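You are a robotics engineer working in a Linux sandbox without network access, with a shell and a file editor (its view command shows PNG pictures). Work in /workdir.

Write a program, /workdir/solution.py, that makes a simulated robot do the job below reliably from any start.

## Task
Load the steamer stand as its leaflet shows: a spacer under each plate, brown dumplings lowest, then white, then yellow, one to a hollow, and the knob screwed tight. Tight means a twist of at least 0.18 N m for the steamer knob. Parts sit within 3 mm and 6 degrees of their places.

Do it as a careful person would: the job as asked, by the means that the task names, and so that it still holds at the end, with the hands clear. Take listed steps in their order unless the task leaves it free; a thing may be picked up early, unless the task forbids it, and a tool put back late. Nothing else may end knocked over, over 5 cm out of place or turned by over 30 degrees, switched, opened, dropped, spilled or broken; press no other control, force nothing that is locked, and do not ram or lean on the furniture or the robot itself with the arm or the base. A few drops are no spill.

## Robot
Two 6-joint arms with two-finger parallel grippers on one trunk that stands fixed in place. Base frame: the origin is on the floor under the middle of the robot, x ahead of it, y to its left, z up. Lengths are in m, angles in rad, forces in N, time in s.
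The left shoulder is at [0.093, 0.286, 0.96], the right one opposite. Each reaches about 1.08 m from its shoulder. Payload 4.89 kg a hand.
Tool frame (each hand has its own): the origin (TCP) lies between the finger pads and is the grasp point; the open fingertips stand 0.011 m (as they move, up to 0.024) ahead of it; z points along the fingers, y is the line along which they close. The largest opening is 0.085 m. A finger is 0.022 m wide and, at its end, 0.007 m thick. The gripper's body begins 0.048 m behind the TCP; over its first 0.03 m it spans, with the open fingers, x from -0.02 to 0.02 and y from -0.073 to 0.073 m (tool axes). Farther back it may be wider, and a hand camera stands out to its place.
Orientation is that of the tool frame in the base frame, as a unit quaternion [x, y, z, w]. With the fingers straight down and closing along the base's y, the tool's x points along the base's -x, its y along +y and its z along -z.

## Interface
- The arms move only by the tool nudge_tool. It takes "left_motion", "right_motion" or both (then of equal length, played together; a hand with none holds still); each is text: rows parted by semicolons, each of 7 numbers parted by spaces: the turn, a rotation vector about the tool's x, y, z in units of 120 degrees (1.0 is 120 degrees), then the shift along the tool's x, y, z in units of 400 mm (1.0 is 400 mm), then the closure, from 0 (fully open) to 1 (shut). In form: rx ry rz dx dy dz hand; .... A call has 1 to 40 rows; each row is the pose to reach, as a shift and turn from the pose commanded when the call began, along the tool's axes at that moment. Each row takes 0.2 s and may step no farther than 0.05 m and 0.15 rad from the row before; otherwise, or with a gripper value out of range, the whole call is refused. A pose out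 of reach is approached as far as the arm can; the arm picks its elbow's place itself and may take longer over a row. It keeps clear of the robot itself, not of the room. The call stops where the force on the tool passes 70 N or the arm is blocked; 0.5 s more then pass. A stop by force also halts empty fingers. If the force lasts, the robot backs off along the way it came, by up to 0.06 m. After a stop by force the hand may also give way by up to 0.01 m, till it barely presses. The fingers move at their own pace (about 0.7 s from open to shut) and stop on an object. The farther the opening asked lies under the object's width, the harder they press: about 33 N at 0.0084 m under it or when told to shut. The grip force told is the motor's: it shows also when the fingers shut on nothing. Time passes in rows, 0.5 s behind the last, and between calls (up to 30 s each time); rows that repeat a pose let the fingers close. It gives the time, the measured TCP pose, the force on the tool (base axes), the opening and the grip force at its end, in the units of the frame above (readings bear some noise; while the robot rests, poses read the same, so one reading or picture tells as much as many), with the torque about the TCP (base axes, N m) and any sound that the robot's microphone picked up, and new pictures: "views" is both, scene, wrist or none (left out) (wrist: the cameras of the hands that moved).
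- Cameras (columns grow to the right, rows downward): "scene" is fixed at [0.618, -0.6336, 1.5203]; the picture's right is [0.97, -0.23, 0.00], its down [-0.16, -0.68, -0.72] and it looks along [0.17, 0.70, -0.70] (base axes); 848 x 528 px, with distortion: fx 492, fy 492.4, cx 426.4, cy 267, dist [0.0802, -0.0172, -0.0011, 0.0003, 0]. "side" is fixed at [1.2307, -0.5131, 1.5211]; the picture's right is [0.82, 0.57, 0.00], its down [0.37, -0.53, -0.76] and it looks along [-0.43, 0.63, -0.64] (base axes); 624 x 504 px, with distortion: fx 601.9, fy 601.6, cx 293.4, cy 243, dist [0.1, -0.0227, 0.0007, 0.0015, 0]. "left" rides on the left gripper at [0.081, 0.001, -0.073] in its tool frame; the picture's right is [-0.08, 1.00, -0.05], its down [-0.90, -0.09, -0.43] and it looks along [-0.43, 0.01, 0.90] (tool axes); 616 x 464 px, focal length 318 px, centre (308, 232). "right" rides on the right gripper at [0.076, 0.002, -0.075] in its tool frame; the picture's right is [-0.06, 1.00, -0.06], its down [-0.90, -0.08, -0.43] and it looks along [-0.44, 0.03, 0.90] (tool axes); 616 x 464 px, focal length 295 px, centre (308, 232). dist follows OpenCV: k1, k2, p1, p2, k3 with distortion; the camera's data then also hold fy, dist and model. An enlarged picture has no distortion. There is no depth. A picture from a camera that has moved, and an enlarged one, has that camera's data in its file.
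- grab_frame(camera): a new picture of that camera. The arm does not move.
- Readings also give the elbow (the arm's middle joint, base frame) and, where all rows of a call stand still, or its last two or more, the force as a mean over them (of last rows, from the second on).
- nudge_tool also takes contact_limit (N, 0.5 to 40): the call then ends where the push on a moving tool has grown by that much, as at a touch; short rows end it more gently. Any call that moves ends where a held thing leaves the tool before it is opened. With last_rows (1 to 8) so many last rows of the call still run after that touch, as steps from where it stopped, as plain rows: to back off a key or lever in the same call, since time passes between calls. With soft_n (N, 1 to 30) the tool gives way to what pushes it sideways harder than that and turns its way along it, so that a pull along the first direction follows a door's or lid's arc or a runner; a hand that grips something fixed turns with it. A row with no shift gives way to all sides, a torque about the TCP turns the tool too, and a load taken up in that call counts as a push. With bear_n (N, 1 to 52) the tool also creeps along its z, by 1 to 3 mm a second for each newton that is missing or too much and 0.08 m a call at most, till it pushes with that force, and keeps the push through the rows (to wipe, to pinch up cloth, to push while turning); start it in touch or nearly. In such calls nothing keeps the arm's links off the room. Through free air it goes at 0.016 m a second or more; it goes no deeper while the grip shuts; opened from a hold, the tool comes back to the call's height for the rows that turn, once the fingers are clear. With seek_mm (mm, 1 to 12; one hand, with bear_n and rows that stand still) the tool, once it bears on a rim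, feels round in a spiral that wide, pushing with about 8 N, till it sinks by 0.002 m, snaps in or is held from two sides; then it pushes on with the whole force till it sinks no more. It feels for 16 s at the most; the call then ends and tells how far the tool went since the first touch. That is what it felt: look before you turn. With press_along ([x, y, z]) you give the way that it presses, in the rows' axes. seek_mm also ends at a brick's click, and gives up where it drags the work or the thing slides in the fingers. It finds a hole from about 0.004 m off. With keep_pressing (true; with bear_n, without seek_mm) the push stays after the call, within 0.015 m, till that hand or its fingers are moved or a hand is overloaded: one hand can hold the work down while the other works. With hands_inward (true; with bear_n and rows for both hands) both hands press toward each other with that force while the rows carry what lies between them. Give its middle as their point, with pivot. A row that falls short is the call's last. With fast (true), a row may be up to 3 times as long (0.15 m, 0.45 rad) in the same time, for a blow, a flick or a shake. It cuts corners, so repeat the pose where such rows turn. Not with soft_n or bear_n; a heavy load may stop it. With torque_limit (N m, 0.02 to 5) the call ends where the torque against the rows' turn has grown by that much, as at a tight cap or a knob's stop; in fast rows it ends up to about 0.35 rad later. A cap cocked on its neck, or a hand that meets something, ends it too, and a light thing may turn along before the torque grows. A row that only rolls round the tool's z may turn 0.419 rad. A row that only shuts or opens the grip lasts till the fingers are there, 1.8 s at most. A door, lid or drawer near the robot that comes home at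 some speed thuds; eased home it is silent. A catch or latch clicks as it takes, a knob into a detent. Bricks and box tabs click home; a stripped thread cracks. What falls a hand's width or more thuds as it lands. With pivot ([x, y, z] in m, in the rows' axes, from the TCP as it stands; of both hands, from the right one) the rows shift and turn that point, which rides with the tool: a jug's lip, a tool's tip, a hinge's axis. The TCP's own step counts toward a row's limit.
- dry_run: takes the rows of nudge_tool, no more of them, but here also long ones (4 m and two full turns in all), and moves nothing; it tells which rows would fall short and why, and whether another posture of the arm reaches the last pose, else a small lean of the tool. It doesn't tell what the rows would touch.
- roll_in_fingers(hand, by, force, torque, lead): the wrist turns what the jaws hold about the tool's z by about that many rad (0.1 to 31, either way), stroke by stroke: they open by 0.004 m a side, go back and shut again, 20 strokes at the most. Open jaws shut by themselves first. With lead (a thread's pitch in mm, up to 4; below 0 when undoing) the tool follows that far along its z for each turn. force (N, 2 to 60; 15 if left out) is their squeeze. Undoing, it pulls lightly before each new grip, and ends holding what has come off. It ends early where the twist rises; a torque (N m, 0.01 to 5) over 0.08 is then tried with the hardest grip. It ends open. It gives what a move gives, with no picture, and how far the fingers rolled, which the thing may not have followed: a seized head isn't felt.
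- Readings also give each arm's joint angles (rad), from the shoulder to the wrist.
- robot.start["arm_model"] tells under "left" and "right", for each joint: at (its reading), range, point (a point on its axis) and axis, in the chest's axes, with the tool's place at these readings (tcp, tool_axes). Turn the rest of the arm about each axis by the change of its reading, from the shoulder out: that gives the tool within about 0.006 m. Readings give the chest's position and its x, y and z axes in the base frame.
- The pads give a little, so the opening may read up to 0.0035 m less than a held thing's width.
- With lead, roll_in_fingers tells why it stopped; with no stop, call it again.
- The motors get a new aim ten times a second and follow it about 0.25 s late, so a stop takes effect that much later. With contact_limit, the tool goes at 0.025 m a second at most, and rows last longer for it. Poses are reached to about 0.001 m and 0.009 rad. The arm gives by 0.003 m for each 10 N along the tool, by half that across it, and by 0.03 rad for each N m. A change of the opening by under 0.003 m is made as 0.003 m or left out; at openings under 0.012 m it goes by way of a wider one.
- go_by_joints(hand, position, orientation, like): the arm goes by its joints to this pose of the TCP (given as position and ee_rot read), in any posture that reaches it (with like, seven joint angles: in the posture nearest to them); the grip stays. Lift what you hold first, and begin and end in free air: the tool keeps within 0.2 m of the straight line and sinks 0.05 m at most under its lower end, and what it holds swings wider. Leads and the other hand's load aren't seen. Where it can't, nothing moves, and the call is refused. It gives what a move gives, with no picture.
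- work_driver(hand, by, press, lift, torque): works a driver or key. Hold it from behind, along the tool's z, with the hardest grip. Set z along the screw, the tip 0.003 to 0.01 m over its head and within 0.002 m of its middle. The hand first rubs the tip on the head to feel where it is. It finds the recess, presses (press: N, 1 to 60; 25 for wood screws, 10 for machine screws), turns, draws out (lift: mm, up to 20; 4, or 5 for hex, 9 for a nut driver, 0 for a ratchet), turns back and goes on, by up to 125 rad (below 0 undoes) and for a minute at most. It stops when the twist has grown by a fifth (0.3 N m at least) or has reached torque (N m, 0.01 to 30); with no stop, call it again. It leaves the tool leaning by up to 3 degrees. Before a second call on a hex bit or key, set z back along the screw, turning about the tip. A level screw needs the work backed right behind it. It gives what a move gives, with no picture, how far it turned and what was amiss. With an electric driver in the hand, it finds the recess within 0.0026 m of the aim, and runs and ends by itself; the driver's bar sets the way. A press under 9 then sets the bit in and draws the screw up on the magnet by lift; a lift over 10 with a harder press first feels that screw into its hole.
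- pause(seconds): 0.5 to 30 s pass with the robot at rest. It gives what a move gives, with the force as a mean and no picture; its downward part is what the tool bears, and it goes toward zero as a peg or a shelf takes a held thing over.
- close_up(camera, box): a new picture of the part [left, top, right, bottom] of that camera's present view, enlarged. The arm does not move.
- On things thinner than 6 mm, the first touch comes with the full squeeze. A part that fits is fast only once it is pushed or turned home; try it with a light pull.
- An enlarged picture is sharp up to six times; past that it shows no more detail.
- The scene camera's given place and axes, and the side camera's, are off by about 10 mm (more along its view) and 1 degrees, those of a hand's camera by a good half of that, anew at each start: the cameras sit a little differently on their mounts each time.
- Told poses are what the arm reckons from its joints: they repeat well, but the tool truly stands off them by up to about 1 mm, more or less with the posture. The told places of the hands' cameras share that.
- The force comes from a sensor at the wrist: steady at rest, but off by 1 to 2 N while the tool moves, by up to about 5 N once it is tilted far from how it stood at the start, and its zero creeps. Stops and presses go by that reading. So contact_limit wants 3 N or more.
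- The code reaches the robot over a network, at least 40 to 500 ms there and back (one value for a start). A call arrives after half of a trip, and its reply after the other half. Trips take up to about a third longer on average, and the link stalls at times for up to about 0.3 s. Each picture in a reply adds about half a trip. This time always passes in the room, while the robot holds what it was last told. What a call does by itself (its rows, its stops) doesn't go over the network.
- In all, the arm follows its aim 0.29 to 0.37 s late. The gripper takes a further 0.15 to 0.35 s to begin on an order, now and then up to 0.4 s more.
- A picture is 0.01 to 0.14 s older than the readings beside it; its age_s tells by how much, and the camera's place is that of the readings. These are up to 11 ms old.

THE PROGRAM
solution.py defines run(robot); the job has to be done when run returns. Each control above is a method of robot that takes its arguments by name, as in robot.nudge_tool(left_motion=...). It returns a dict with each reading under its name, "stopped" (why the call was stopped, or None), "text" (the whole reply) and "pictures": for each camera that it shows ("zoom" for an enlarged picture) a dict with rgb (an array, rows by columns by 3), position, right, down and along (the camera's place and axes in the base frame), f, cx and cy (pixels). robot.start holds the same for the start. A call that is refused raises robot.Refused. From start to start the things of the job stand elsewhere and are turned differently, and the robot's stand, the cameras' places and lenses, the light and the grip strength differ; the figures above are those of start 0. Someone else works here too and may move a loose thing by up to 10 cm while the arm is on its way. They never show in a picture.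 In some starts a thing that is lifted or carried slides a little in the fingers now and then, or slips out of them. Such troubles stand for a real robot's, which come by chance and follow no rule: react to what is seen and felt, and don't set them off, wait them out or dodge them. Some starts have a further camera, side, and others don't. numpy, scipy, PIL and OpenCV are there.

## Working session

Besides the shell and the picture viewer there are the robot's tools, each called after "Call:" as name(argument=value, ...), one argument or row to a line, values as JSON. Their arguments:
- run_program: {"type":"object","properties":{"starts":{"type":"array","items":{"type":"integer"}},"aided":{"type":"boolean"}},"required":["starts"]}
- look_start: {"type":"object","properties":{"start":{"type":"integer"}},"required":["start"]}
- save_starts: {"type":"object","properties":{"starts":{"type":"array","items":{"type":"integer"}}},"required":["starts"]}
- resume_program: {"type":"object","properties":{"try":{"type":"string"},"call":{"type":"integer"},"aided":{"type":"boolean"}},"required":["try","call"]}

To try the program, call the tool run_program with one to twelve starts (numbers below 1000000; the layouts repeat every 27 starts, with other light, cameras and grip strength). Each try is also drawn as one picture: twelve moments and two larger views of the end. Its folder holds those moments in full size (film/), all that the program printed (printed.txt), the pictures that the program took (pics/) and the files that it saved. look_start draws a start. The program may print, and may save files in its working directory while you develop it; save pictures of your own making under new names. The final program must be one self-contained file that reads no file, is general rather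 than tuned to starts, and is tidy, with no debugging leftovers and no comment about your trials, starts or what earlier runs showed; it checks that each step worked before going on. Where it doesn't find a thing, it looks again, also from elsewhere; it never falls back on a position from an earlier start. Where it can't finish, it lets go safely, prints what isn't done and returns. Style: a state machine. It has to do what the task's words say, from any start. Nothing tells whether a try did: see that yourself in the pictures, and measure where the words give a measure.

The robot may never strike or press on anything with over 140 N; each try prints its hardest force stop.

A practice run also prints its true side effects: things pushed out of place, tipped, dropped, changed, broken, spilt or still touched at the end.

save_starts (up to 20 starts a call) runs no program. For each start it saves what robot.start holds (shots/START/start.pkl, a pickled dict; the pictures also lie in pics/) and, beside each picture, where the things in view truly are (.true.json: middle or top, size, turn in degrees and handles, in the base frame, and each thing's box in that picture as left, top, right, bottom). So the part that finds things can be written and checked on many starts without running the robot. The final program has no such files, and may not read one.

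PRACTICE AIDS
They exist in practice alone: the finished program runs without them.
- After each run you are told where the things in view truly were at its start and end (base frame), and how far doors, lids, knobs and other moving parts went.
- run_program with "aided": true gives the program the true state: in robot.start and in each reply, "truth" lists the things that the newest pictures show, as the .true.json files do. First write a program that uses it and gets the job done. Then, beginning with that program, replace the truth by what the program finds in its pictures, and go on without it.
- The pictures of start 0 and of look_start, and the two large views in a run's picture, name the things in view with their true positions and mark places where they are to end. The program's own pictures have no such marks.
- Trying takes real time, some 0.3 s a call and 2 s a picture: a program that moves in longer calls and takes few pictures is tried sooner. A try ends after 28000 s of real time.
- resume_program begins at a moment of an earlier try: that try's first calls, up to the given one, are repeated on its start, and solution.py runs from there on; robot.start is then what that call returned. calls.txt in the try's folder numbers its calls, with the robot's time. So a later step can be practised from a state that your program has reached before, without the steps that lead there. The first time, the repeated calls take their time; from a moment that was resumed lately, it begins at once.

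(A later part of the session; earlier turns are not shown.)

```bash
cd /workdir/dev; cat src/40_over.py
```

```text
# ---------------------------------------------------------------- finding things on the table

class Overview:
    """Several pictures laid over each other as seen from above."""

    def __init__(self, pictures, table):
        self.pictures, self.table, self.grid = pictures, table, Grid(1.5 * MM)
        self.layers, self.table_colours = [], []
        for picture in pictures:
            ground = picture.on_level(pixel_grid(picture)[2::4, 2::4], table)
            nearness = np.exp(-(norm(ground - picture.pose.at) / 0.45) ** 3)
            weight = nearness * visible(ground.reshape(-1, 3), picture, []).reshape(nearness.shape)
            weight = cv2.resize(cv2.erode(weight, np.ones((5, 5)), borderValue=0), picture.rgb.shape[1::-1])
            logs = log_colours(picture.rgb)
            self.table_colours.append(np.median(logs[table_mask(picture, table)], 0))
            self.layers.append(np.dstack([logs - self.table_colours[-1], weight]).astype(np.float32))

    def table_colour(self, arm):
        return np.median([colour for colour, p in zip(self.table_colours, self.pictures) if p.arm is arm], 0)

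    @functools.lru_cache(4)
    def blend(self, height, feature=lambda logs: logs):
        """The weighted mean of a feature of the pictures, on the level so high over the table."""
        total, weights = 0, 0.01
        for picture, layer in zip(self.pictures, self.layers):
            flat = self.grid.from_above(picture, layer, self.table + height)
            total += np.atleast_3d(feature(flat[..., :3])) * flat[..., 3:]
            weights += flat[..., 3:]
        return np.squeeze(total / weights)

    def ring_votes(self, edges, radius):
        """How well a circle of that radius about each cell lies on the edges."""
        steps = np.arange(-np.ceil(radius / self.grid.cell) - 3, np.ceil(radius / self.grid.cell) + 4)
        offsets = steps + 1j * steps[:, None]
        ring = np.exp(-(np.abs(offsets) - radius / self.grid.cell) ** 2)
        kernel = ring / ring.sum() * np.exp(2j * np.angle(offsets))
        return sum(cv2.filter2D(part(edges).copy(), -1, part(kernel).copy()) for part in (np.real, np.imag))

    def peaks(self, votes, apart, count):
        """The places of the best cells, best first."""
        best = votes >= ndimage.maximum_filter(votes, 2 * int(apart / self.grid.cell) + 1)
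        return self.grid.places()[best][np.argsort(-votes[best])[:count]]

    def nearest_pictures(self, point, things):
        showing = [picture for picture in self.pictures if visible(point[None], picture, things)[0]]
        return sorted(showing, key=lambda picture: norm(picture.pose.at - point))[:5]

    def scale(self):
        """The size of the set against its nominal one, by the rims of the plates."""
        rims = self.blend(12 * MM, edge_field)
        sizes = np.arange(0.85, 1.15, 0.014)
        votes = (self.ring_votes(rims, size * PLATE.radius) for size in sizes)
        return sizes[np.argmax([v[self.grid.index(self.peaks(v, 0.06, 3))].sum() for v in votes])]

    def votes(self, shape, scale, lift=0.0, fallen=False):
        """How much each cell looks like the middle of such a thing, so high over the table."""
        height, *radii = MM * scale * np.array({
            STAND: (4, 67.5), PLATE: (12, 78), SPACER: (10, 11) if fallen else (24, 10, 4.6),
            KNOB: (15 if fallen else 28, 15.2)}.get(shape, (16, 17.6)))
        edges = self.blend(lift + height, edge_field)
        votes = np.mean([self.ring_votes(edges, radius) for radius in radii], 0)
        if fallen or shape.tone is not STEEL:
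            colours = self.blend(lift + height)
            if shape is KNOB:
                colours = colours - cv2.GaussianBlur(np.minimum(colours.mean(2), 0.2), (0, 0), 25)[..., None]
            spot, about = (cv2.GaussianBlur(shape.likeness(colours), (0, 0), share * radii[0] / self.grid.cell)
                           for share in (0.35, 1.5))
            votes += 0.9 * (spot - about)
        return votes

    def surfaces(self):
        """Where the table lies bare, and where the tray's leaf is."""
        def bare(logs):
            hue = cv2.blur(np.diff(logs), (3, 3))
            return (norm(hue) < 0.09) & (logs.mean(2) < 0.6)

        def leaf(logs):
            return (logs[..., 1] - logs[..., 2] > 0.3) & (logs[..., 0] - logs[..., 1] < 0.05)

        tray = np.zeros(self.grid.size[::-1], np.uint8)
        green = largest_patch(self.blend(4 * MM, leaf) > 0.5)
        if green.any():
            corners = cv2.boxPoints(cv2.minAreaRect(cv2.findNonZero(green.astype(np.uint8))))
            cv2.fillConvexPoly(tray, np.round(corners).astype(np.int32), 1)
        return largest_patch(self.blend(0, bare) > 0.4), tray > 0


def largest_patch(mask):
    labels, count = ndimage.label(cv2.medianBlur(mask.astype(np.uint8), 5))
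    return labels == 1 + np.argmax(np.bincount(labels.ravel())[1:]) if count else labels > 0


LOADING_ORDER = [shape for dumpling in DUMPLINGS for shape in (SPACER, PLATE, *[dumpling] * 4)] + [KNOB]
LEAF_HEIGHT, TRAY_HEIGHT, TRAY_BORDER = 4 * MM, 9 * MM, 24 * MM
CLEARLY_SEEN, SEEN = 0.47, 0.33
SEAT_TOLERANCE = 2.6 * MM
ALL_DIRECTIONS = [np.sqrt(1 - z * z) * heading(2.4 * k) + z * UP for k, z in enumerate(np.linspace(1, -1, 40))]


class Bench:
    """What is known of the table: the stand with what is on it (stack), and the loose things.

    doubtful: the loose things of which it is not sure how they lie.
    """

    def __init__(self, table):
        self.table, self.scale, self.stack, self.loose, self.doubtful = table, None, [], [], set()
        self.grid = self.relief = self.room = None

    @property
    def stand(self):
        return self.stack[0]

    @property
    def crown(self):
        """The highest plate on the stand, or the stand itself."""
        return [thing for thing in self.stack if thing.shape in (STAND, PLATE)][-1]

    def things(self, without=()):
        return [thing for thing in self.stack + self.loose if thing not in without]

    def is_on_stand(self, thing):
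        return norm(level(thing.middle - self.stand.middle)) < self.crown.radius

    def still_to_load(self):
        return LOADING_ORDER[len(self.stack) - 1:]

    def seats(self):
        """Where the foot of the next thing may go."""
        if self.still_to_load()[0].soft:
            return [seat for seat in self.crown.pose.map(HOLLOWS * self.scale)
                    if all(norm(thing.pose.at - seat) > 10 * MM for thing in self.stack)]
        height = COLLAR_HEIGHT * self.scale + sum(t.height for t in self.stack if t.shape in (SPACER, PLATE))
        return [self.stand.pose.at + height * UP]

    def next_seated(self):
        return [Thing(self.still_to_load()[0], Pose(seat, self.crown.pose.axes), self.scale) for seat in self.seats()]

    def take_stock(self, pictures):
        """Adds to the stack what the pictures show on the next seats."""
        while self.still_to_load():
            for guess in self.next_seated():
                quality, seen = self.identify(guess, pictures, 2 * MM)
                if quality > guess.shape.clear and norm(seen.pose.at - guess.pose.at) < SEAT_TOLERANCE:
                    self.stack.append(seen if seen.shape.soft else seen.at_pose(Pose(guess.pose.at, seen.pose.axes)))
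                    break
            else:
                return

    def follow_stand(self, pictures):
        """Fits the stack anew near where it was; returns whether it is there."""
        fit = Fit(self.stack, pictures, freedoms(slide=6 * MM, spin=(self.crown.shape is PLATE) * 6 * DEG), self.loose)
        if fit.quality > STAND.clear:
            for thing, seen in zip(self.stack, fit.things):
                thing.pose = seen.pose
        return fit.quality > STAND.clear

    def ground(self, point):
        """The height of the table or the tray's leaf under the point."""
        cell = self.grid.index(point)
        return self.table + (self.room[cell] >= 0) * min(self.relief[cell], LEAF_HEIGHT * self.scale)

    def survey(self, overview):
        """Finds the things that are still to be loaded."""
        self.grid, self.loose, self.doubtful = overview.grid, [], set()
        bare, leaf = overview.surfaces()
        for find, shape in itertools.product((self.find_loose, self.find_fallen), (PLATE, *DUMPLINGS, SPACER, KNOB)):
            if self.missing(shape):
                self.chart(bare, leaf)
                find(overview, shape)
        self.chart(bare, leaf)

    def chart(self, bare, leaf):
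        """Maps how high the tray and what stands behind the free table rise, and how far they are."""
        def distance_to(mask):
            return self.grid.cell * cv2.distanceTransform((~mask).astype(np.uint8), cv2.DIST_L2, 5)

        places, tray = self.grid.places(), distance_to(leaf) < TRAY_BORDER * self.scale
        known = bare | tray
        for thing in self.things():
            known |= norm(places - thing.middle[:2]) < thing.radius + 4 * MM
        known = distance_to(distance_to(known) > 0.03) > 0.03
        holes, _ = ndimage.label(~known)
        known |= np.bincount(holes.ravel())[holes] * self.grid.cell ** 2 < 0.03
        self.relief = (3 * distance_to(known) * (places[..., 0] > 0.8)
                       + self.scale * np.where(leaf, LEAF_HEIGHT, tray * TRAY_HEIGHT))
        self.room = distance_to(tray | ~known) - distance_to(known)

    def find_stand(self, overview):
        """Finds the stack anywhere on the table, be the next plate on it or not."""
        first, self.scale = not self.stack, self.scale or overview.scale()
        known = self.stack or [Thing(STAND, Pose(UP * self.table), self.scale)]
        stacks, fits = [(known, known[0] if first else self.crown)], []
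        if known[-1].shape is SPACER:
            stacks += [(known + [plate], plate) for plate in self.next_seated()]
        for stack, crown in stacks:
            votes = overview.votes(crown.shape, self.scale, crown.pose.at[2] - self.table)
            rows = freedoms(slide=6 * MM, spin=(crown.shape is PLATE) * 9 * DEG, grow=first * 0.02)
            starts = stack[0].spins(90 * DEG, (15 if crown.shape is PLATE else 90) * DEG)
            for place in overview.peaks(votes, 0.04, 3):
                shift = np.r_[place - crown.pose.at[:2], 0]
                fits.append(Fit(stack, overview.nearest_pictures(crown.middle + shift, []), rows,
                                starts=[start.shifted(shift) for start in starts]))
        best = max(fits, key=lambda fit: fit.quality)
        if best.quality < SEEN:
            raise Setback("the stand is not seen")
        self.stack, self.scale = best.things[:len(known)], best.thing.scale

    def missing(self, shape):
        return self.still_to_load().count(shape) - sum(thing.shape is shape for thing in self.loose)

    def vacant(self, point):
        """Whether no known thing is at the point. Of a plate, only the hub counts."""
        return all(norm(thing.middle - point) > 0.022 if thing.shape is PLATE else thing.distance(point) > 3 * MM
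                   for thing in self.things())

    def guesses(self, overview, shape, region, lift=0.0, fallen=False):
        """The thing, upright, at each vacant place of the region that looks like it; the likeliest first."""
        votes = overview.votes(shape, self.scale, lift, fallen) * region
        for place in overview.peaks(votes, shape.radius, 50):
            guess = Thing(shape, Pose((*place, self.ground(place) + lift)), self.scale)
            if region[self.grid.index(place)] and self.vacant(guess.middle):
                yield guess

    def covered_by(self, things):
        places = self.grid.places()
        return np.any([norm(places - thing.middle[:2]) < thing.radius for thing in things], 0)

    def find_loose(self, overview, shape):
        """Adds the things of that shape which are clearly seen to stand on the table or the tray."""
        region = (self.room > -0.02 - 1.5 * shape.radius) & ~self.covered_by(self.things())
        for guess in itertools.islice(self.guesses(overview, shape, region), self.missing(shape) + 6):
            quality, seen = self.identify(guess, overview.nearest_pictures(guess.middle, self.stack), 8 * MM)
            if quality > CLEARLY_SEEN and self.vacant(seen.middle):
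                self.loose.append(seen)
            if not self.missing(shape):
                break

    def find_fallen(self, overview, shape):
        """Adds, as doubtful, what looks most like the missing things, however it lies on the table or the stand."""
        on_stand, found = self.covered_by([self.crown]), []
        on_table = (self.room > -0.02 - 1.5 * shape.radius) & ~on_stand
        for region, lift in ((on_table, 0.0), (on_stand, self.crown.pose.at[2] + 8 * MM - self.table)):
            for guess in itertools.islice(self.guesses(overview, shape, region, lift, fallen=True), 5):
                found.append(self.identify_fallen(guess, overview.nearest_pictures(guess.top, self.stack)[:4]))
        for quality, seen in sorted(found, key=lambda pair: -pair[0]):
            if self.missing(shape) and quality > 0.4 and self.vacant(seen.middle):
                self.loose.append(seen)
                self.doubtful.add(seen)

    def identify_fallen(self, guess, pictures):
        """Like identify, for a thing that may lie any way."""
        others = self.things(without=[guess])
        starts = guess.spins(90 * DEG, 15 * DEG) if guess.shape is PLATE else [
            guess.pointed(direction) for direction in [guess.pose.axis] + ALL_DIRECTIONS]
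        rough = Fit([guess], pictures, freedoms(10 * MM, 6 * MM, 12 * DEG, 12 * DEG), others, starts).thing
        fits = [Fit([rough.at_pose(pose)], pictures, freedoms(2.5 * MM, 2.5 * MM, 10 * DEG, 5 * DEG, axes=pose.axes), others)
                for pose in (rough.pose, rough.pointed(-rough.pose.axis))
                if guess.shape is not SPACER or pose.axis[2] >= 0]
        fit = max(fits, key=lambda fit: fit.quality)
        return fit.quality * min(colour_match(fit.thing, pictures, others) / 0.25, 1), fit.thing

    def identify(self, guess, pictures, doubt):
        """Looks for the thing near the guess; returns how surely it is there, and the thing as it lies."""
        others = self.things(without=[guess])
        rows = freedoms(slide=doubt, spin=(guess.shape is PLATE) * 9 * DEG)
        fit = Fit([guess], pictures, rows, others, guess.spins(90 * DEG, 15 * DEG) if guess.shape is PLATE else None)
        return fit.quality * min(colour_match(fit.thing, pictures, others) / 0.25, 1), fit.thing
```

```bash
cd /workdir/dev; cat src/50_plan.py
```

```text
# ---------------------------------------------------------------- planning

HOVER = 0.06
FINGER_PLAY = 5 * MM
HOLLOW_DEPTH = 9.4 * MM
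ANY_LEAN = np.array([0, 15, -15, 28, -28, 36, -37, 45, -45, -52, -58]) * DEG


@dataclasses.dataclass
class Errand:
    """One arm takes a thing to one of the seats, which are on the stand if it loads, else on the table."""
    arm: Arm
    thing: Thing
    pick: Pose
    seats: list
    loads: bool


def loading_leans(shape):
    """The leans of the hand against the thing's axis at which it can be loaded, best first."""
    if shape.soft:
        return np.array([0, 8, -8, 16, -16, 24, -24, 32]) * DEG
    return np.array([0] if shape is KNOB else [38, 35, 43]) * DEG


def grips(thing, leans):
    """Poses of the tool on the thing, each with a name for its kind and a cost.

    The leans count from the thing's axis, or from the vertical if it lies.
    """
    bite = 9 * MM

    def pinching(point, axes):
        return Pose(point - axes[:, 2] * (fingertip(thing.width) - bite), axes)

    if thing.lies:
        for lean, side, rise in itertools.product(leans, (1, -1), np.array([0, 3, 6]) * MM):
            pose = pinching(thing.waist + rise * UP, attitude(bearing(side * thing.pose.axis), lean))
            yield pose, (thing, lean, side, rise), 2 * rise / MM
        return
    for lean, (rank, height) in itertools.product(leans, enumerate(thing.shape.grips * thing.scale)):
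        grip = pinching(UP * (height + 0.011 * abs(np.sin(lean)) + bite * np.cos(lean)), attitude(0, lean))
        for pose in thing.spins(2 * np.pi, (15 if thing.shape.soft else 10) * DEG):
            yield pose @ grip, (lean, height), (15 if thing.shape.soft else 6) * abs(lean - leans[0]) + 8 * rank


class Planner:
    """Chooses grips, places and routes at which the arms keep clear of everything known."""

    def __init__(self, body, bench):
        self.body, self.bench = body, bench

    def clearances(self, balls, things):
        """How far the balls keep from the ground and from each thing near them, as they come from above."""
        points, radii, bench = balls[:, :3], balls[:, 3], self.bench
        ground = bench.table + np.minimum(bench.relief[bench.grid.index(points)], 0.32)
        gaps = [np.min(points[:, 2] - radii - ground)]
        middles = np.reshape([thing.middle for thing in things], (-1, 3))
        for thing, middle, distances in zip(things, middles, cdist(middles[:, :2], points[:, :2])):
            near = np.maximum(distances, points[:, 2] - middle[2]) - radii < thing.extent + 0.02
            if near.any():
                passing = np.maximum(points[near], (-np.inf, -np.inf, thing.waist[2]))
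                gaps.append(np.min(thing.distance(passing) - radii[near]))
        return np.array(gaps)

    def strain(self, arm, pose, thing, things, rise=HOVER):
        """The cost of having the hand at this pose, opened round the thing; infinite where it cannot be."""
        if pose.axis[2] > -0.5 or not (arm.reaches(pose) and arm.reaches(pose.shifted(rise * UP))):
            return np.inf
        gap = thing.width + 2 * FINGER_PLAY
        ahead = pose.shifted(pose.axis * (fingertip(thing.width) - fingertip(gap)))
        gaps = self.clearances(arm.balls(ahead, gap), things) / MM
        if gaps.min() < 0.5:
            return np.inf
        yaw = bearing(-pose.axes[:, 0])
        return np.sum(np.maximum(8 - gaps, 0) ** 2) / 6 + 1.2 * abs(wrap(yaw - arm.azimuth(pose)))

    def picks(self, arm, thing, leans, things):
        """The grips that the arm can take: (cost, pose, kind of grip)."""
        if norm(level(thing.middle - arm.base)) < 1.12:
            for pose, kind, cost in grips(thing, leans):
                cost += self.strain(arm, pose, thing, things)
                if cost < np.inf:
                    yield cost, pose, kind

    def set_down(self, errand, hold, target):
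        """The tool's pose that has the held thing at the target pose, and the pose it comes down from."""
        thing, pose = errand.thing.at_pose(target), target @ hold.inverse()
        floor = thing.lowest + (errand.loads and thing.shape.soft) * HOLLOW_DEPTH * thing.scale
        tips = pose.map(np.array([(side * 0.011, 0, fingertip(thing.width)) for side in (1, -1)]))
        pose = pose.shifted(UP * max(floor + 1.5 * MM - tips[:, 2].min(), 0.4 * MM))
        over_rod = errand.loads and not thing.shape.soft
        return pose, pose.shifted(UP * (self.bench.stand.top[2] + 8 * MM - target.at[2] if over_rod else 0.04))

    def placing(self, errand, hold):
        """The best pose for the held thing on one of its seats, with its cost.

        A plate goes in line with the one below, and a thing that is set aside goes upright, as far as the hand can.
        """
        thing, crown = errand.thing, self.bench.crown
        things, best = self.bench.things(without=[thing]), (np.inf, None)
        if not errand.loads:
            choices = [(15, tilt, tilt) for tilt in ((0, 12, 25, 40, 60, 75, 88, 105) if thing.shape.radius < 0.03 else (0,))]
        else:
            choices = [(90, 0, 0), (10, 0, 20)] if thing.shape is crown.shape else [(15, 0, 0)]
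        for step, tilt, extra in choices:
            tipping = Pose(np.zeros(3), turn(-np.sign(hold.axis[0]) * tilt * DEG * hold.axes[1]))
            tipping = tipping.shifted(-UP * thing.at_pose(tipping).lowest)
            for seat in errand.seats:
                for upright in thing.at_pose(Pose(seat, crown.pose.righted().axes)).spins(2 * np.pi, step * DEG):
                    pose, above = self.set_down(errand, hold, upright @ tipping)
                    cost = extra + self.strain(errand.arm, pose, thing, things, above.at[2] + 0.02 - pose.at[2])
                    if cost < best[0]:
                        best = cost, upright @ tipping
            if best[1]:
                break
        return best

    def errand(self, candidates, seats, loads):
        """The cheapest way to take one of the things to one of the seats, or None."""
        options = []
        for arm, thing in itertools.product(self.body.arms, candidates):
            leans = loading_leans(thing.shape) if loads else ANY_LEAN
            stretch = 12 * norm(level(thing.middle - arm.base))
            options += [(cost + stretch, kind, Errand(arm, thing, pose, seats, loads))
                        for cost, pose, kind in self.picks(arm, thing, leans, self.bench.things(without=[thing]))]
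        least, best, placings = np.inf, None, {}
        for cost, kind, errand in sorted(options, key=lambda option: option[0]):
            if cost >= least:
                break
            key = errand.arm, errand.pick if errand.thing.shape is PLATE and loads else kind
            if key not in placings:
                placings[key] = self.placing(errand, errand.pick.inverse() @ errand.thing.pose)[0]
            if cost + placings[key] < least:
                least, best = cost + placings[key], errand
        return best

    def free_spots(self, radius, things):
        """Places on the bare table with that much room about them."""
        bench = self.bench
        spots = np.array([(x, y, bench.table) for x in np.arange(0.5, 1, 0.015) for y in np.arange(-0.6, 0.5, 0.015)])
        free = bench.room[bench.grid.index(spots)] > radius
        for thing in things:
            free &= norm(level(spots - thing.middle)) > radius + thing.radius + 0.06 * (thing.shape is STAND)
        return spots[free]

    def can_pick(self, arm, thing, things):
        return any(True for _ in self.picks(arm, thing, loading_leans(thing.shape), things))

    def loaded_stand(self, spot):
        """The stand and its highest plate, as they will be at that spot."""
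        scale = self.bench.scale
        top_seat = spot + UP * scale * (COLLAR_HEIGHT + 3 * SPACER.height + 2 * PLATE.height)
        return [Thing(STAND, Pose(spot), scale), Thing(PLATE, Pose(top_seat), scale)]

    def stand_errand(self):
        """Moves the stand, or clears its place, if the arms can load it elsewhere with less handling; else None."""
        bench, stand, arms = self.bench, self.bench.stand, self.body.arms
        room = PLATE.radius * bench.scale + 0.012

        def awkwardness(arm, thing):
            plumb = thing.shape not in (SPACER, PLATE)
            if norm(level(thing.middle - arm.base)) > (0.99 if plumb else 1.05):
                return np.ones(len(spots))
            return np.interp(norm(level(spots - arm.base)), (0.84, 0.89) if plumb else (0.88, 1.06), (0, 1))

        def in_the_way(thing):
            return elsewhere & (norm(level(spots - thing.middle)) < room + thing.radius)

        def hemmed_in(thing, k):
            things = bench.things(without=[stand, thing]) + self.loaded_stand(spots[k])
            return not in_the_way(thing)[k] and not any(self.can_pick(arm, thing, things) for arm in arms)

        spots = np.vstack([stand.pose.at, self.free_spots(room, [t for t in bench.loose if t.shape is PLATE])])
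        elsewhere = np.arange(len(spots)) > 0
        reach = np.min([norm(level(spots - arm.base)) for arm in arms], 0)
        costs = 50 * (reach > 0.865) + 2 * norm(spots - spots[0]) + 0.6 * elsewhere
        for thing in bench.loose:
            costs += np.maximum(np.min([awkwardness(arm, thing) for arm in arms], 0), in_the_way(thing))
        options = [(costs[k] + sum((4 if thing.shape.soft else 1) * hemmed_in(thing, k) for thing in bench.loose), k)
                   for k in spread_out(spots, costs, 0.04, 10)]
        for _, k in sorted(options):
            hindrances = [thing for thing in bench.loose if in_the_way(thing)[k] or (not k and hemmed_in(thing, k))]
            if hindrances or not k:
                errand = next(filter(None, (self.aside_errand(thing, spots[k]) for thing in hindrances)), None)
            else:
                errand = self.errand([stand], [spots[k]], loads=False)
            if errand or not k:
                return errand
        return None

    def aside_errand(self, thing, stand_spot):
        """Sets the thing down where it can be taken for a stand at that spot; None if that cannot be done."""
        arms, things = self.body.arms, self.bench.things(without=[thing]) + self.loaded_stand(stand_spot)
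        loader = min(arms, key=lambda arm: norm(stand_spot - arm.base))
        spots = self.free_spots(thing.radius + 0.025, things)
        costs = norm(spots - thing.middle) + sum(
            (8 if arm is loader else 2) * np.maximum(norm(level(spots - arm.base)) - 0.86, 0) for arm in arms)
        for k in spread_out(spots, costs, 0.05, 12):
            if self.can_pick(loader, thing.at_pose(Pose(spots[k])), things):
                errand = self.errand([thing], [spots[k]], loads=False)
                if errand:
                    return errand
        return None

    def next_errand(self):
        """Loads the next thing, or else stands it up, brings it into reach or takes a neighbour out of its way."""
        bench, shape = self.bench, self.bench.still_to_load()[0]
        strays = [thing for thing in bench.loose if bench.is_on_stand(thing)]
        candidates = strays[:1] or [thing for thing in bench.loose if thing.shape is shape]
        if not candidates:
            raise Setback(f"no loose {shape.name} is seen")
        ready = [thing for thing in candidates if thing.shape is shape and not thing.lies]
        errand = self.errand(ready, bench.seats(), loads=True) if len(strays) < 2 else None
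        neighbours = sorted(bench.loose, key=lambda thing: min(norm(thing.middle - c.middle) for c in candidates))
        for thing in neighbours[:len(candidates) + 3]:
            errand = errand or self.aside_errand(thing, bench.stand.pose.at)
        if not errand:
            raise Setback(f"no arm can take a {candidates[0].shape.name}")
        return errand

    def viewpoints(self, arm, thing):
        """Poses of the hand from which its camera sees the thing closely, from several sides."""
        poses = []
        for yaw in bearing(thing.middle - arm.base) + np.array([-125, -45, 45, 125]) * DEG:
            for height in np.arange(0.11, 0.3, 0.03):
                pose = arm.within_reach(Pose(thing.middle + height * UP - 0.04 * heading(yaw), attitude(yaw, 8 * DEG)))
                if self.clearances(arm.balls(pose, FULL_GAP), self.bench.things()).min() > 0.018:
                    poses.append(pose)
                    break
        return poses

    def route(self, arm, goal, load=None, without=()):
        """Waypoints to the goal at the least height that is clear; load is the held thing in the tool's frame."""
        start, things = arm.pose(), self.bench.things(without)
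        cargo = load.hull() if load else np.zeros((0, 3))

        def clear(pose):
            balls = np.r_[arm.balls(pose, max(arm.gap(), arm.opening)), np.c_[pose.map(cargo), np.zeros(len(cargo))]]
            return self.clearances(balls, things).min() > 15 * MM

        for height in max(start.at[2], goal.at[2]) + np.arange(0, 0.32, 0.016):
            ends = start.at_height(height), goal.at_height(height)
            if height > self.bench.table + 0.33 or all(map(clear, arm.path(ends, 0.02, ends[0]))):
                break
        return [ends[0], ends[0], ends[1], ends[1], goal]


def spread_out(spots, costs, apart, count):
    """The indices of the cheapest spots that lie at least so far apart."""
    chosen = []
    for k in np.argsort(costs):
        if len(chosen) < count and all(norm(spots[k] - spots[other]) > apart for other in chosen):
            chosen.append(k)
    return chosen
```

```bash
cd /workdir/dev; cat src/60_job.py; cat hook.py hook2.py x4.py
```

```text
# ---------------------------------------------------------------- the job

class State(enum.Enum):
    CALIBRATE = enum.auto()
    SURVEY = enum.auto()
    PLAN = enum.auto()
    EXAMINE = enum.auto()
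    APPROACH = enum.auto()
    GRASP = enum.auto()
    CARRY = enum.auto()
    THREAD = enum.auto()
    LOWER = enum.auto()
    SCREW = enum.auto()
    RELEASE = enum.auto()
    INSPECT = enum.auto()
    RECOVER = enum.auto()
    PUT_BACK = enum.auto()
    WITHDRAW = enum.auto()
    DONE = enum.auto()


# Views of the left hand, mirrored for the right one: x, y, height over the table, yaw and lean in degrees.
OVERVIEW = [(0.7, 0.5, 0.33, 0, -10), (0.87, 0.5, 0.32, 0, 0), (0.87, 0.16, 0.32, 0, 0), (0.7, 0.17, 0.33, 0, -10)]
SIDE_VIEWS = [(0.62, 0.45, 0.28, 30, 20), (0.88, 0.45, 0.34, 90, -10), (0.75, 0.33, 0.3, 140, 0),
              (0.8, 0.25, 0.28, -25, 36), (0.7, 0.2, 0.3, -65, 5), (0.88, 0.25, 0.34, -110, -10)]
SQUEEZES = {BROWN: 2.2 * MM, WHITE: 3.2 * MM, YELLOW: 2.2 * MM}
FEELERS = [np.zeros(3), *2 * MM * heading(np.array([0, 120, 240]) * DEG)]
THREAD_PITCH_MM, KNOB_TORQUE_NM = 1.25, 0.3
MOST_SETBACKS_A_STEP, MOST_PLANS_A_STEP = 3, 40


class Job:
    """The state machine. Each state's method does its step, checks it and returns the next state."""

    def __init__(self, robot):
        self.body = Body(robot)
        self.bench = self.planner = self.errand = self.hold = self.target = None
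        self.stand_placed, self.pictures, self.examined = False, [], set()
        self.progress = self.setbacks = self.plans = 0

    def run(self):
        state = State.CALIBRATE
        while state is not State.DONE:
            try:
                state = getattr(self, state.name.lower())()
            except (Setback, self.body.robot.Refused) as setback:
                print(f"{state.name.lower()}: {setback}")
                self.setbacks += 1
                state = State.DONE if state is State.WITHDRAW else State.RECOVER

    # ------------------------------------------------------------ moving and looking

    def look_from(self, views, table):
        pictures = []
        for arm in self.body.arms:
            arm.opening = FULL_GAP
        for x, y, height, yaw, lean in views:
            self.body.move({arm: [Pose((x, arm.side * y, table + height), attitude(arm.side * yaw * DEG, lean * DEG))]
                            for arm in self.body.arms}, settle=2)
            pictures += [arm.picture() for arm in self.body.arms]
        return pictures

    def travel(self, arm, goal):
        """Takes the hand to the goal by a clear route. A held thing is looked at when it seems to be gone."""
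        carries = self.hold and arm is self.errand.arm
        for _ in range(4):
            route = (self.planner.route(arm, goal, self.errand.thing.at_pose(self.hold), [self.errand.thing])
                     if carries else self.planner.route(arm, goal))
            stopped = arm.move(*route, settle=1)
            if not (carries and stopped and "left the tool" in stopped):
                break
            self.measure_hold()
        if stopped or norm(arm.pose().at - arm.within_reach(goal).at) > 8 * MM:
            raise Setback(f"the {arm.name} arm did not arrive")

    def settle_at(self, arm, pose):
        """Takes the hand the last bit of the way."""
        miss = arm.pose().inverse() @ pose
        if (norm(miss.at) > 0.9 * MM or miss.tilt > 0.5 * DEG) and arm.move(pose, step=0.01, settle=1):
            raise Setback(f"the {arm.name} arm was stopped")

    def keep_watch(self, arm):
        """Takes the arm out of the way, with its camera on the stand."""
        at = np.array([0.52, arm.side * 0.5, self.bench.table + 0.34])
        sight = self.bench.stand.middle - at
        pose = Pose(at, attitude(bearing(sight), angle_between(unit(sight), -UP) - 30 * DEG))
        if norm(arm.pose().at - at) > 0.02 or angle_between(arm.pose().axis, pose.axis) > 10 * DEG:
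            self.travel(arm, pose)

    def both_views(self, point, radius):
        return [arm.close_up(point, radius) for arm in self.body.arms]

    def follow(self, seen):
        """Takes over where the errand's thing was seen, and moves the pick along; returns by how much."""
        errand = self.errand
        shift = seen.middle - errand.thing.middle
        errand.thing.pose, errand.pick = seen.pose, errand.pick.shifted(shift)
        return norm(shift)

    def feels_hold(self):
        """Whether the fingers feel the errand's thing. A light hold shows in some readings only."""
        arm = self.errand.arm
        for _ in range(4):
            if arm.squeeze() > 0.35:
                return arm.gap() > 4 * MM
            arm.move()
        return False

    def measure_hold(self):
        """Sees how the thing sits in the fingers."""
        arm, thing, others = self.errand.arm, self.errand.thing, self.bench.things(without=[self.errand.thing])
        felt, tool = self.feels_hold(), arm.pose()
        thing.pose, pads = tool @ self.hold, np.roll(tool.axes, 1, 1)
        pictures = self.both_views(thing.middle, thing.extent + 12 * MM)
        fit = Fit([thing], pictures, freedoms(0.8 * MM, 0.8 * MM, 0.3 * DEG, 0.5 * DEG, axes=pads), others)
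        slid = Fit([thing], pictures, freedoms(7 * MM, 0.8 * MM, 0.3 * DEG, 8 * DEG, axes=pads), others)
        if slid.quality > fit.quality + 0.08:
            fit = slid
        if not felt and not (thing.shape.soft and fit.quality > 0.5):
            self.hold = None
            raise Setback(f"the {thing.shape.name} is not in the fingers")
        if fit.quality < SEEN:
            raise Setback(f"the {thing.shape.name} is not seen in the fingers")
        if fit is slid or not thing.shape.soft:
            thing.pose, self.hold = fit.thing.pose, tool.inverse() @ fit.thing.pose

    def let_go(self):
        arm = self.errand.arm
        arm.set_opening(max(self.errand.thing.width, arm.gap()) + 2 * FINGER_PLAY if self.hold else arm.opening)
        self.hold = None
        arm.move(arm.aim().shifted(HOVER * UP), step=0.02, settle=1)

    def check_stand(self):
        """Makes sure of where the stand is."""
        stand = self.bench.stand
        if not self.bench.follow_stand(self.both_views(stand.middle, stand.extent + 0.01)):
            self.bench.find_stand(Overview([arm.picture() for arm in self.body.arms], self.bench.table))

    # ------------------------------------------------------------ states

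    def calibrate(self):
        guess = self.body.left.base[2] - 0.2
        pictures = self.look_from([(0.68, y, 0.34, 0, -10) for y in (0.28, 0.48)], guess)
        table = np.mean([table_height_by_parallax(*pictures[k::2], guess) for k in (0, 1)])
        pictures += self.look_from(SIDE_VIEWS + OVERVIEW[:0:-1], table)
        table, misfit = calibrate(self.body.arms, pictures, table)
        if misfit > MM:
            raise Setback("the pictures of the table do not agree")
        self.bench = Bench(table)
        self.planner = Planner(self.body, self.bench)
        overview = Overview(pictures, table)
        for arm in self.body.arms:
            arm.table_colour = overview.table_colour(arm)
            arm.learn_close_up_cast()
        self.bench.find_stand(overview)
        self.bench.survey(overview)
        return State.PLAN

    def survey(self):
        bench, earlier = self.bench, self.bench.loose
        overview = Overview(self.look_from(OVERVIEW + SIDE_VIEWS[::-1], bench.table), bench.table)
        bench.find_stand(overview)
        for arm in self.body.arms:
            self.keep_watch(arm)
        del bench.stack[bench.stack.index(bench.crown) + 1:]
        bench.loose, sure = [], [thing for thing in earlier if thing not in bench.doubtful and not thing.lies]
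        bench.take_stock(self.both_views(bench.crown.top, bench.crown.extent + 0.02)
                         + overview.nearest_pictures(bench.crown.top, []))
        bench.survey(overview)
        bench.doubtful |= {thing for thing in bench.loose if all(norm(thing.middle - t.middle) > 3 * MM for t in sure)}
        return State.PLAN

    def plan(self):
        if len(self.bench.stack) > self.progress:
            self.progress, self.setbacks, self.plans = len(self.bench.stack), 0, 0
        self.plans += 1
        if not self.bench.still_to_load() or self.plans > MOST_PLANS_A_STEP:
            return State.WITHDRAW
        if self.bench.doubtful:
            return State.EXAMINE
        self.errand = None if self.stand_placed else self.planner.stand_errand()
        self.stand_placed = self.errand is None
        self.errand = self.errand or self.planner.next_errand()
        return State.APPROACH

    def examine(self):
        bench, thing, pictures = self.bench, self.bench.doubtful.pop(), []
        arm = min(self.body.arms, key=lambda arm: norm(thing.middle - arm.base))
        self.keep_watch(self.body.other(arm))
        arm.opening = FULL_GAP
        for pose in self.planner.viewpoints(arm, thing):
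            self.travel(arm, pose)
            pictures.append(arm.close_up(thing.middle, thing.extent + 0.02))
        bench.loose.remove(thing)
        if bench.is_on_stand(thing):
            bench.take_stock(pictures)
        standing = thing.at_pose(Pose(level(thing.middle) + UP * bench.ground(thing.middle)))
        quality, seen = bench.identify(standing, pictures, 10 * MM)
        quality, seen = max((quality + 0.04, seen), bench.identify_fallen(thing, pictures), key=lambda pair: pair[0])
        if quality > CLEARLY_SEEN and bench.vacant(seen.middle):
            bench.loose.append(seen)
            self.examined.add(seen)
        return State.PLAN

    def approach(self):
        arm, thing = self.errand.arm, self.errand.thing
        self.keep_watch(self.body.other(arm))
        self.travel(arm, self.errand.pick.shifted(HOVER * UP))
        arm.set_opening(thing.width + 2 * FINGER_PLAY)
        self.pictures = [arm.close_up(thing.middle, thing.extent + 0.013)]
        quality, seen = self.bench.identify(thing, self.pictures, 8 * MM)
        if quality < SEEN:
            raise Setback(f"the {thing.shape.name} is not where it was")
        if quality < thing.shape.clear + 0.08 and thing in self.bench.loose and thing not in self.examined:
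            self.bench.doubtful.add(thing)
            return State.PLAN
        return State.PLAN if self.follow(seen) > 3 * MM else State.GRASP

    def grasp(self):
        arm, thing = self.errand.arm, self.errand.thing
        if arm.move(self.errand.pick, step=5 * MM, contact_limit=4):
            raise Setback(f"the hand met something on its way to the {thing.shape.name}")
        self.pictures.append(arm.close_up(thing.middle, thing.extent + 0.01))
        fit = Fit([thing], self.pictures, freedoms(slide=1.5 * MM), self.bench.things(without=[thing]))
        self.follow(fit.thing)
        self.settle_at(arm, self.errand.pick)
        hold = arm.pose().inverse() @ thing.pose
        self.hold = hold.shifted((0, -hold.at[1], 0))
        if thing.shape.soft:
            arm.pinch(thing.width - SQUEEZES[thing.shape])
        else:
            arm.move(opening=0, settle=1)
        for _ in range(3):
            if not arm.move(self.errand.pick.shifted(0.025 * UP), step=7 * MM, settle=1):
                break
        self.measure_hold()
        return State.CARRY

    def carry(self):
        arm, thing = self.errand.arm, self.errand.thing
        for _ in range(4):
            _, self.target = self.planner.placing(self.errand, self.hold)
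            if not self.target:
                break
            self.travel(arm, self.planner.set_down(self.errand, self.hold, self.target)[1])
            self.measure_hold()
            if self.errand.loads:
                self.check_stand()
                self.errand.seats = self.bench.seats()
                self.target.at = min(self.errand.seats, key=lambda seat: norm(seat - self.target.at))
            above = self.planner.set_down(self.errand, self.hold, self.target)[1]
            if norm(above.at - arm.pose().at) < 4 * MM and angle_between(above.axis, arm.pose().axis) < 3 * DEG:
                self.settle_at(arm, above)
                return State.THREAD if self.errand.loads and not thing.shape.soft else State.LOWER
        raise Setback(f"the {thing.shape.name} cannot be brought over its place")

    def thread(self):
        arm, thing = self.errand.arm, self.errand.thing
        _, above = self.planner.set_down(self.errand, self.hold, self.target)
        for feeler in FEELERS:
            if arm.move(above.shifted(feeler), above.shifted(feeler - 0.02 * UP), step=2 * MM, contact_limit=6):
                arm.seek_down()
            if not self.feels_hold():
                self.hold = None
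                raise Setback(f"the {thing.shape.name} left the fingers")
            if (arm.pose() @ self.hold).at[2] < self.bench.stand.top[2] - 5 * MM:
                return State.SCREW if thing.shape is KNOB else State.LOWER
            arm.move(arm.aim().at_height(above.at[2]), step=5 * MM)
        raise Setback(f"the {thing.shape.name} does not go on the rod")

    def lower(self):
        arm, thing = self.errand.arm, self.errand.thing
        height = self.planner.set_down(self.errand, self.hold, self.target)[0].at[2]
        on_rod = self.errand.loads and not thing.shape.soft
        for _ in range(3):
            if arm.pose().at[2] > height:
                arm.move(arm.aim().at_height(height), step=5 * MM, contact_limit=12 if on_rod else 4)
            if arm.pose().at[2] < height + 3 * MM:
                return State.RELEASE
            if on_rod:
                arm.seek_down()
            elif "left the tool" not in (self.body.readings["stopped"] or ""):
                break
        raise Setback(f"the {thing.shape.name} does not go down to its place")

    def screw(self):
        arm, stops = self.errand.arm, 0
        self.hold = None
        for _ in range(7):
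            stops += "torque asked for" in arm.roll(by=31, lead=THREAD_PITCH_MM, torque=KNOB_TORQUE_NM)
            if stops > 1 and abs(self.body.readings["fingers rolled"]) < 0.5:
                return State.RELEASE
        raise Setback("the knob does not come tight")

    def release(self):
        self.let_go()
        self.errand.thing.pose = self.target
        return State.INSPECT

    def inspect(self):
        bench, thing = self.bench, self.errand.thing
        if thing is bench.stand:
            self.check_stand()
        elif self.errand.loads:
            count = len(bench.stack)
            bench.loose.remove(thing)
            pictures = self.both_views(thing.middle, thing.extent + 0.02)
            bench.take_stock(pictures)
            if len(bench.stack) == count:
                raise Setback(f"the {thing.shape.name} is not seen in its place")
        elif thing in self.examined:
            bench.doubtful.add(thing)
        return State.PLAN

    def recover(self):
        if self.hold:
            return State.PUT_BACK
        if self.errand:
            self.errand.arm.set_opening(self.errand.thing.width + 2 * FINGER_PLAY)
            arm, self.errand = self.errand.arm, None
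            self.keep_watch(arm)
        if self.setbacks > MOST_SETBACKS_A_STEP:
            return State.WITHDRAW
        return State.SURVEY if self.bench else State.CALIBRATE

    def put_back(self):
        arm, pick = self.errand.arm, self.errand.pick
        with contextlib.suppress(Setback):
            self.travel(arm, pick.shifted(HOVER / 2 * UP))
        if self.hold:
            arm.move(arm.aim().at_height(pick.at[2]), step=5 * MM, contact_limit=4)
        self.let_go()
        return State.RECOVER

    def withdraw(self):
        for arm in self.body.arms:
            self.keep_watch(arm)
        print("left to load:", len(self.bench.still_to_load()))
        return State.DONE


def run(robot):
    Job(robot).run()

# ======================= dev hook
import pickle as _pk, time as _time, sys as _sys
np.set_printoptions(precision=4, suppress=True, linewidth=200)
_LOG=open('log.txt','w')
def log(*a):
    print(*a,file=_LOG); _LOG.flush()
class Tap:
    """records every call and reply"""
    def __init__(s,r):
        s._r=r; s.start=r.start; s.Refused=r.Refused; s._f=open('tape.pkl','wb'); s.n=0; s.truth=r.start.get('truth'); s._dump('start',{},r.start)
    def _dump(s,name,kw,rep):
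        rep=dict(rep)
        if rep.get('pictures'): rep['pictures']={k:{a:b for a,b in p.items() if a!='rgb'} for k,p in rep['pictures'].items()}
        _pk.dump((s.n,name,kw,rep),s._f); s._f.flush()
    def __getattr__(s,name):
        def f(**kw):
            rep=getattr(s._r,name)(**kw); s.n+=1; s._dump(name,kw,rep)
            if rep.get('truth'): s.truth=rep['truth']
            extra=[x[:150] for x in rep['text'].split('\n') if not x.startswith(('left_','right_','time_s','chest','left joints','right joints','taken')) and 'times; it has' not in x]
            if extra: log('   #%d %s t=%s:'%(s.n,name,rep.get('time_s')),' | '.join(x.split('; the commanded')[0] for x in extra))
            return rep
        return f

import traceback as _tb
_NAMES={'steamer stand':STAND,'spacer tube':SPACER,'steamer plate':PLATE,'jaggery dumpling':BROWN,'rice dumpling':WHITE,'saffron dumpling':YELLOW,'steamer knob':KNOB}
_G={'state':'','k':0}
def _overlay(p,things,others,size=308):
    c=p.project(np.mean([t.middle for t in things],0)); r=min(max(max(t.extent for t in things)*p.pixels_per_metre(things[0].middle)*1.5,4),310); k=size/(2*r); o=np.clip(c,[r,min(r,232)],[616-r,max(464-r,232)])-r
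    im=cv2.warpAffine(np.ascontiguousarray(p.rgb[...,::-1]),np.array([[k,0,-k*o[0]],[0,k,-k*o[1]]]),(size,size),flags=cv2.INTER_LINEAR)
    im=(255*(im/255.)**0.8).astype(np.uint8)
    for t in things:
        P,N=t.outline(p); v=visible(P,p,list(things)+list(others))
        for u in (p.project(P[v])-o)*k: cv2.circle(im,tuple(int(x) for x in np.round(u*16)),14,(255,255,0),-1,cv2.LINE_AA,4)
    return im
def _vs_truth(t):
    c=[x for x in (_G['tap'].truth or []) if _NAMES.get(x['name']) is t.shape]
    if not c: return ''
    x=min(c,key=lambda x:norm(np.array(x['centre'])-t.middle)); d=(t.middle-x['centre'])*1e3
    return 'truth: d=%s tilt=%s'%(np.round(d,1),x.get('tilt')) if norm(d)<40 else ''
_fit0=Fit.__init__
def _fit(self,things,pictures,rows,others=(),*a,**kw):
    _fit0(self,things,pictures,rows,others,*a,**kw); _G['k']+=1; t=self.thing
    log('  fit%d %s%s q=%.2f at %s moved %s tilt %.1f'%(_G['k'],t.shape.name[:6],'+%d'%(len(things)-1) if len(things)>1 else '',self.quality,np.round(t.middle,4),np.round((t.middle-things[0].middle)*1e3,1),t.pose.tilt/DEG),_vs_truth(t))
    if pictures: cv2.imwrite('f%03d_%s_%s.jpg'%(_G['k'],_G['state'],t.shape.name[:5]),np.hstack([_overlay(p,self.things,others) for p in pictures[:2]]))
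    ser=lambda L:[(x.shape.name,x.pose.at,x.pose.axes,x.scale) for x in L]
    _pk.dump(dict(k=_G['k'],state=_G['state'],things=ser(things),others=ser(others),rows=rows,pics=[p.n for p in pictures],out=ser(self.things),q=self.quality,truth=_G['tap'].truth),_G['fits']); _G['fits'].flush()
Fit.__init__=_fit
_pic0=Picture.__init__
def _pic(self,*a): _pic0(self,*a); self.n=_G['tap'].n
Picture.__init__=_pic
def _wrap(name):
    f=getattr(Job,name)
    def g(self):
        _G['state']=name; t=_time.process_time(); log('%s  #%d t=%s'%(name.upper(),_G['tap'].n,self.body.readings['time_s']))
        try: r=f(self)
        except Exception as e: log('  !!',repr(e) if isinstance(e,Setback) else _tb.format_exc()); raise
        finally:
            if name in('calibrate','survey') and self.bench:
                b=self.bench; _pk.dump(dict(table=b.table,scale=b.scale,relief=np.float16(b.relief),room=np.float16(b.room),n=len(b.stack),things=[(x.shape.name,x.pose.at,x.pose.axes,x.scale) for x in b.things()],arms=[(a.mount_error.at,a.mount_error.axes,a.joint_errors,a.mount.at,a.mount.axes,a.table_colour) for a in self.body.arms]),open('bench%04d.pkl'%_G['tap'].n,'wb'))
        e=self.errand
        if name=='plan' and e: log('  ',e.arm.name,e.thing.shape.name,np.round(e.thing.middle,3),'att',np.round(attitude_angles(e.pick.axes)/DEG),'load' if e.loads else 'aside %s'%np.round(e.seats[0],3),'cpu %.1f'%(_time.process_time()-t))
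        if name in('grasp','carry','lower'): log('   gap %.1f squeeze %.1f force %s att %s'%(e.arm.gap()*1e3,e.arm.squeeze(),e.arm.reading('ft_force'),np.round(attitude_angles(e.arm.pose().axes)/DEG,1)))
        return r
    setattr(Job,name,g)
for _s in State:
    if _s is not State.DONE: _wrap(_s.name.lower())
_DROPS={}
def _carry(self,f=Job.carry):
    e=self.errand; k=(e.thing.shape.name[0],len(self.bench.stack))
    if e.loads and k[1] in _DROPS:
        h=_DROPS.pop(k[1]); arm=e.arm; log('  INJECTED DROP',k,h)
        if h<0: self.travel(arm,arm.aim().at_height(self.bench.crown.top[2]-h+0.03).shifted(level(self.bench.stand.middle-e.thing.middle)+(0.02,-0.045,0)))
        else: arm.move(arm.aim().shifted(UP*(h-0.025)))
        arm.move(arm.aim().turned(turn(arm.aim().axes[:,1]*-0.5),arm.aim().at))
        arm.move(arm.aim().shifted((-0.01,0.01,0.01)),opening=e.thing.width+0.006,step=0.005); self.measure_hold()
    return f(self)
Job.carry=_carry
def run(robot):
    _G['tap']=Tap(robot); _G['fits']=open('fits.pkl','wb')
    try: Job(_G['tap']).run()
    except Exception as e: log(_tb.format_exc()); print('CRASH',repr(e))

_run0=run
def run(robot):
    k=int(robot.start['left_position'][0]*1e4)%2
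    _DROPS.update([{1:0.06,3:0.06,5:-0.03,9:0.06,15:0.05},{7:-0.06,10:-0.03,16:-0.02,19:0.06}][k]); log('drops',_DROPS); _run0(robot)
```

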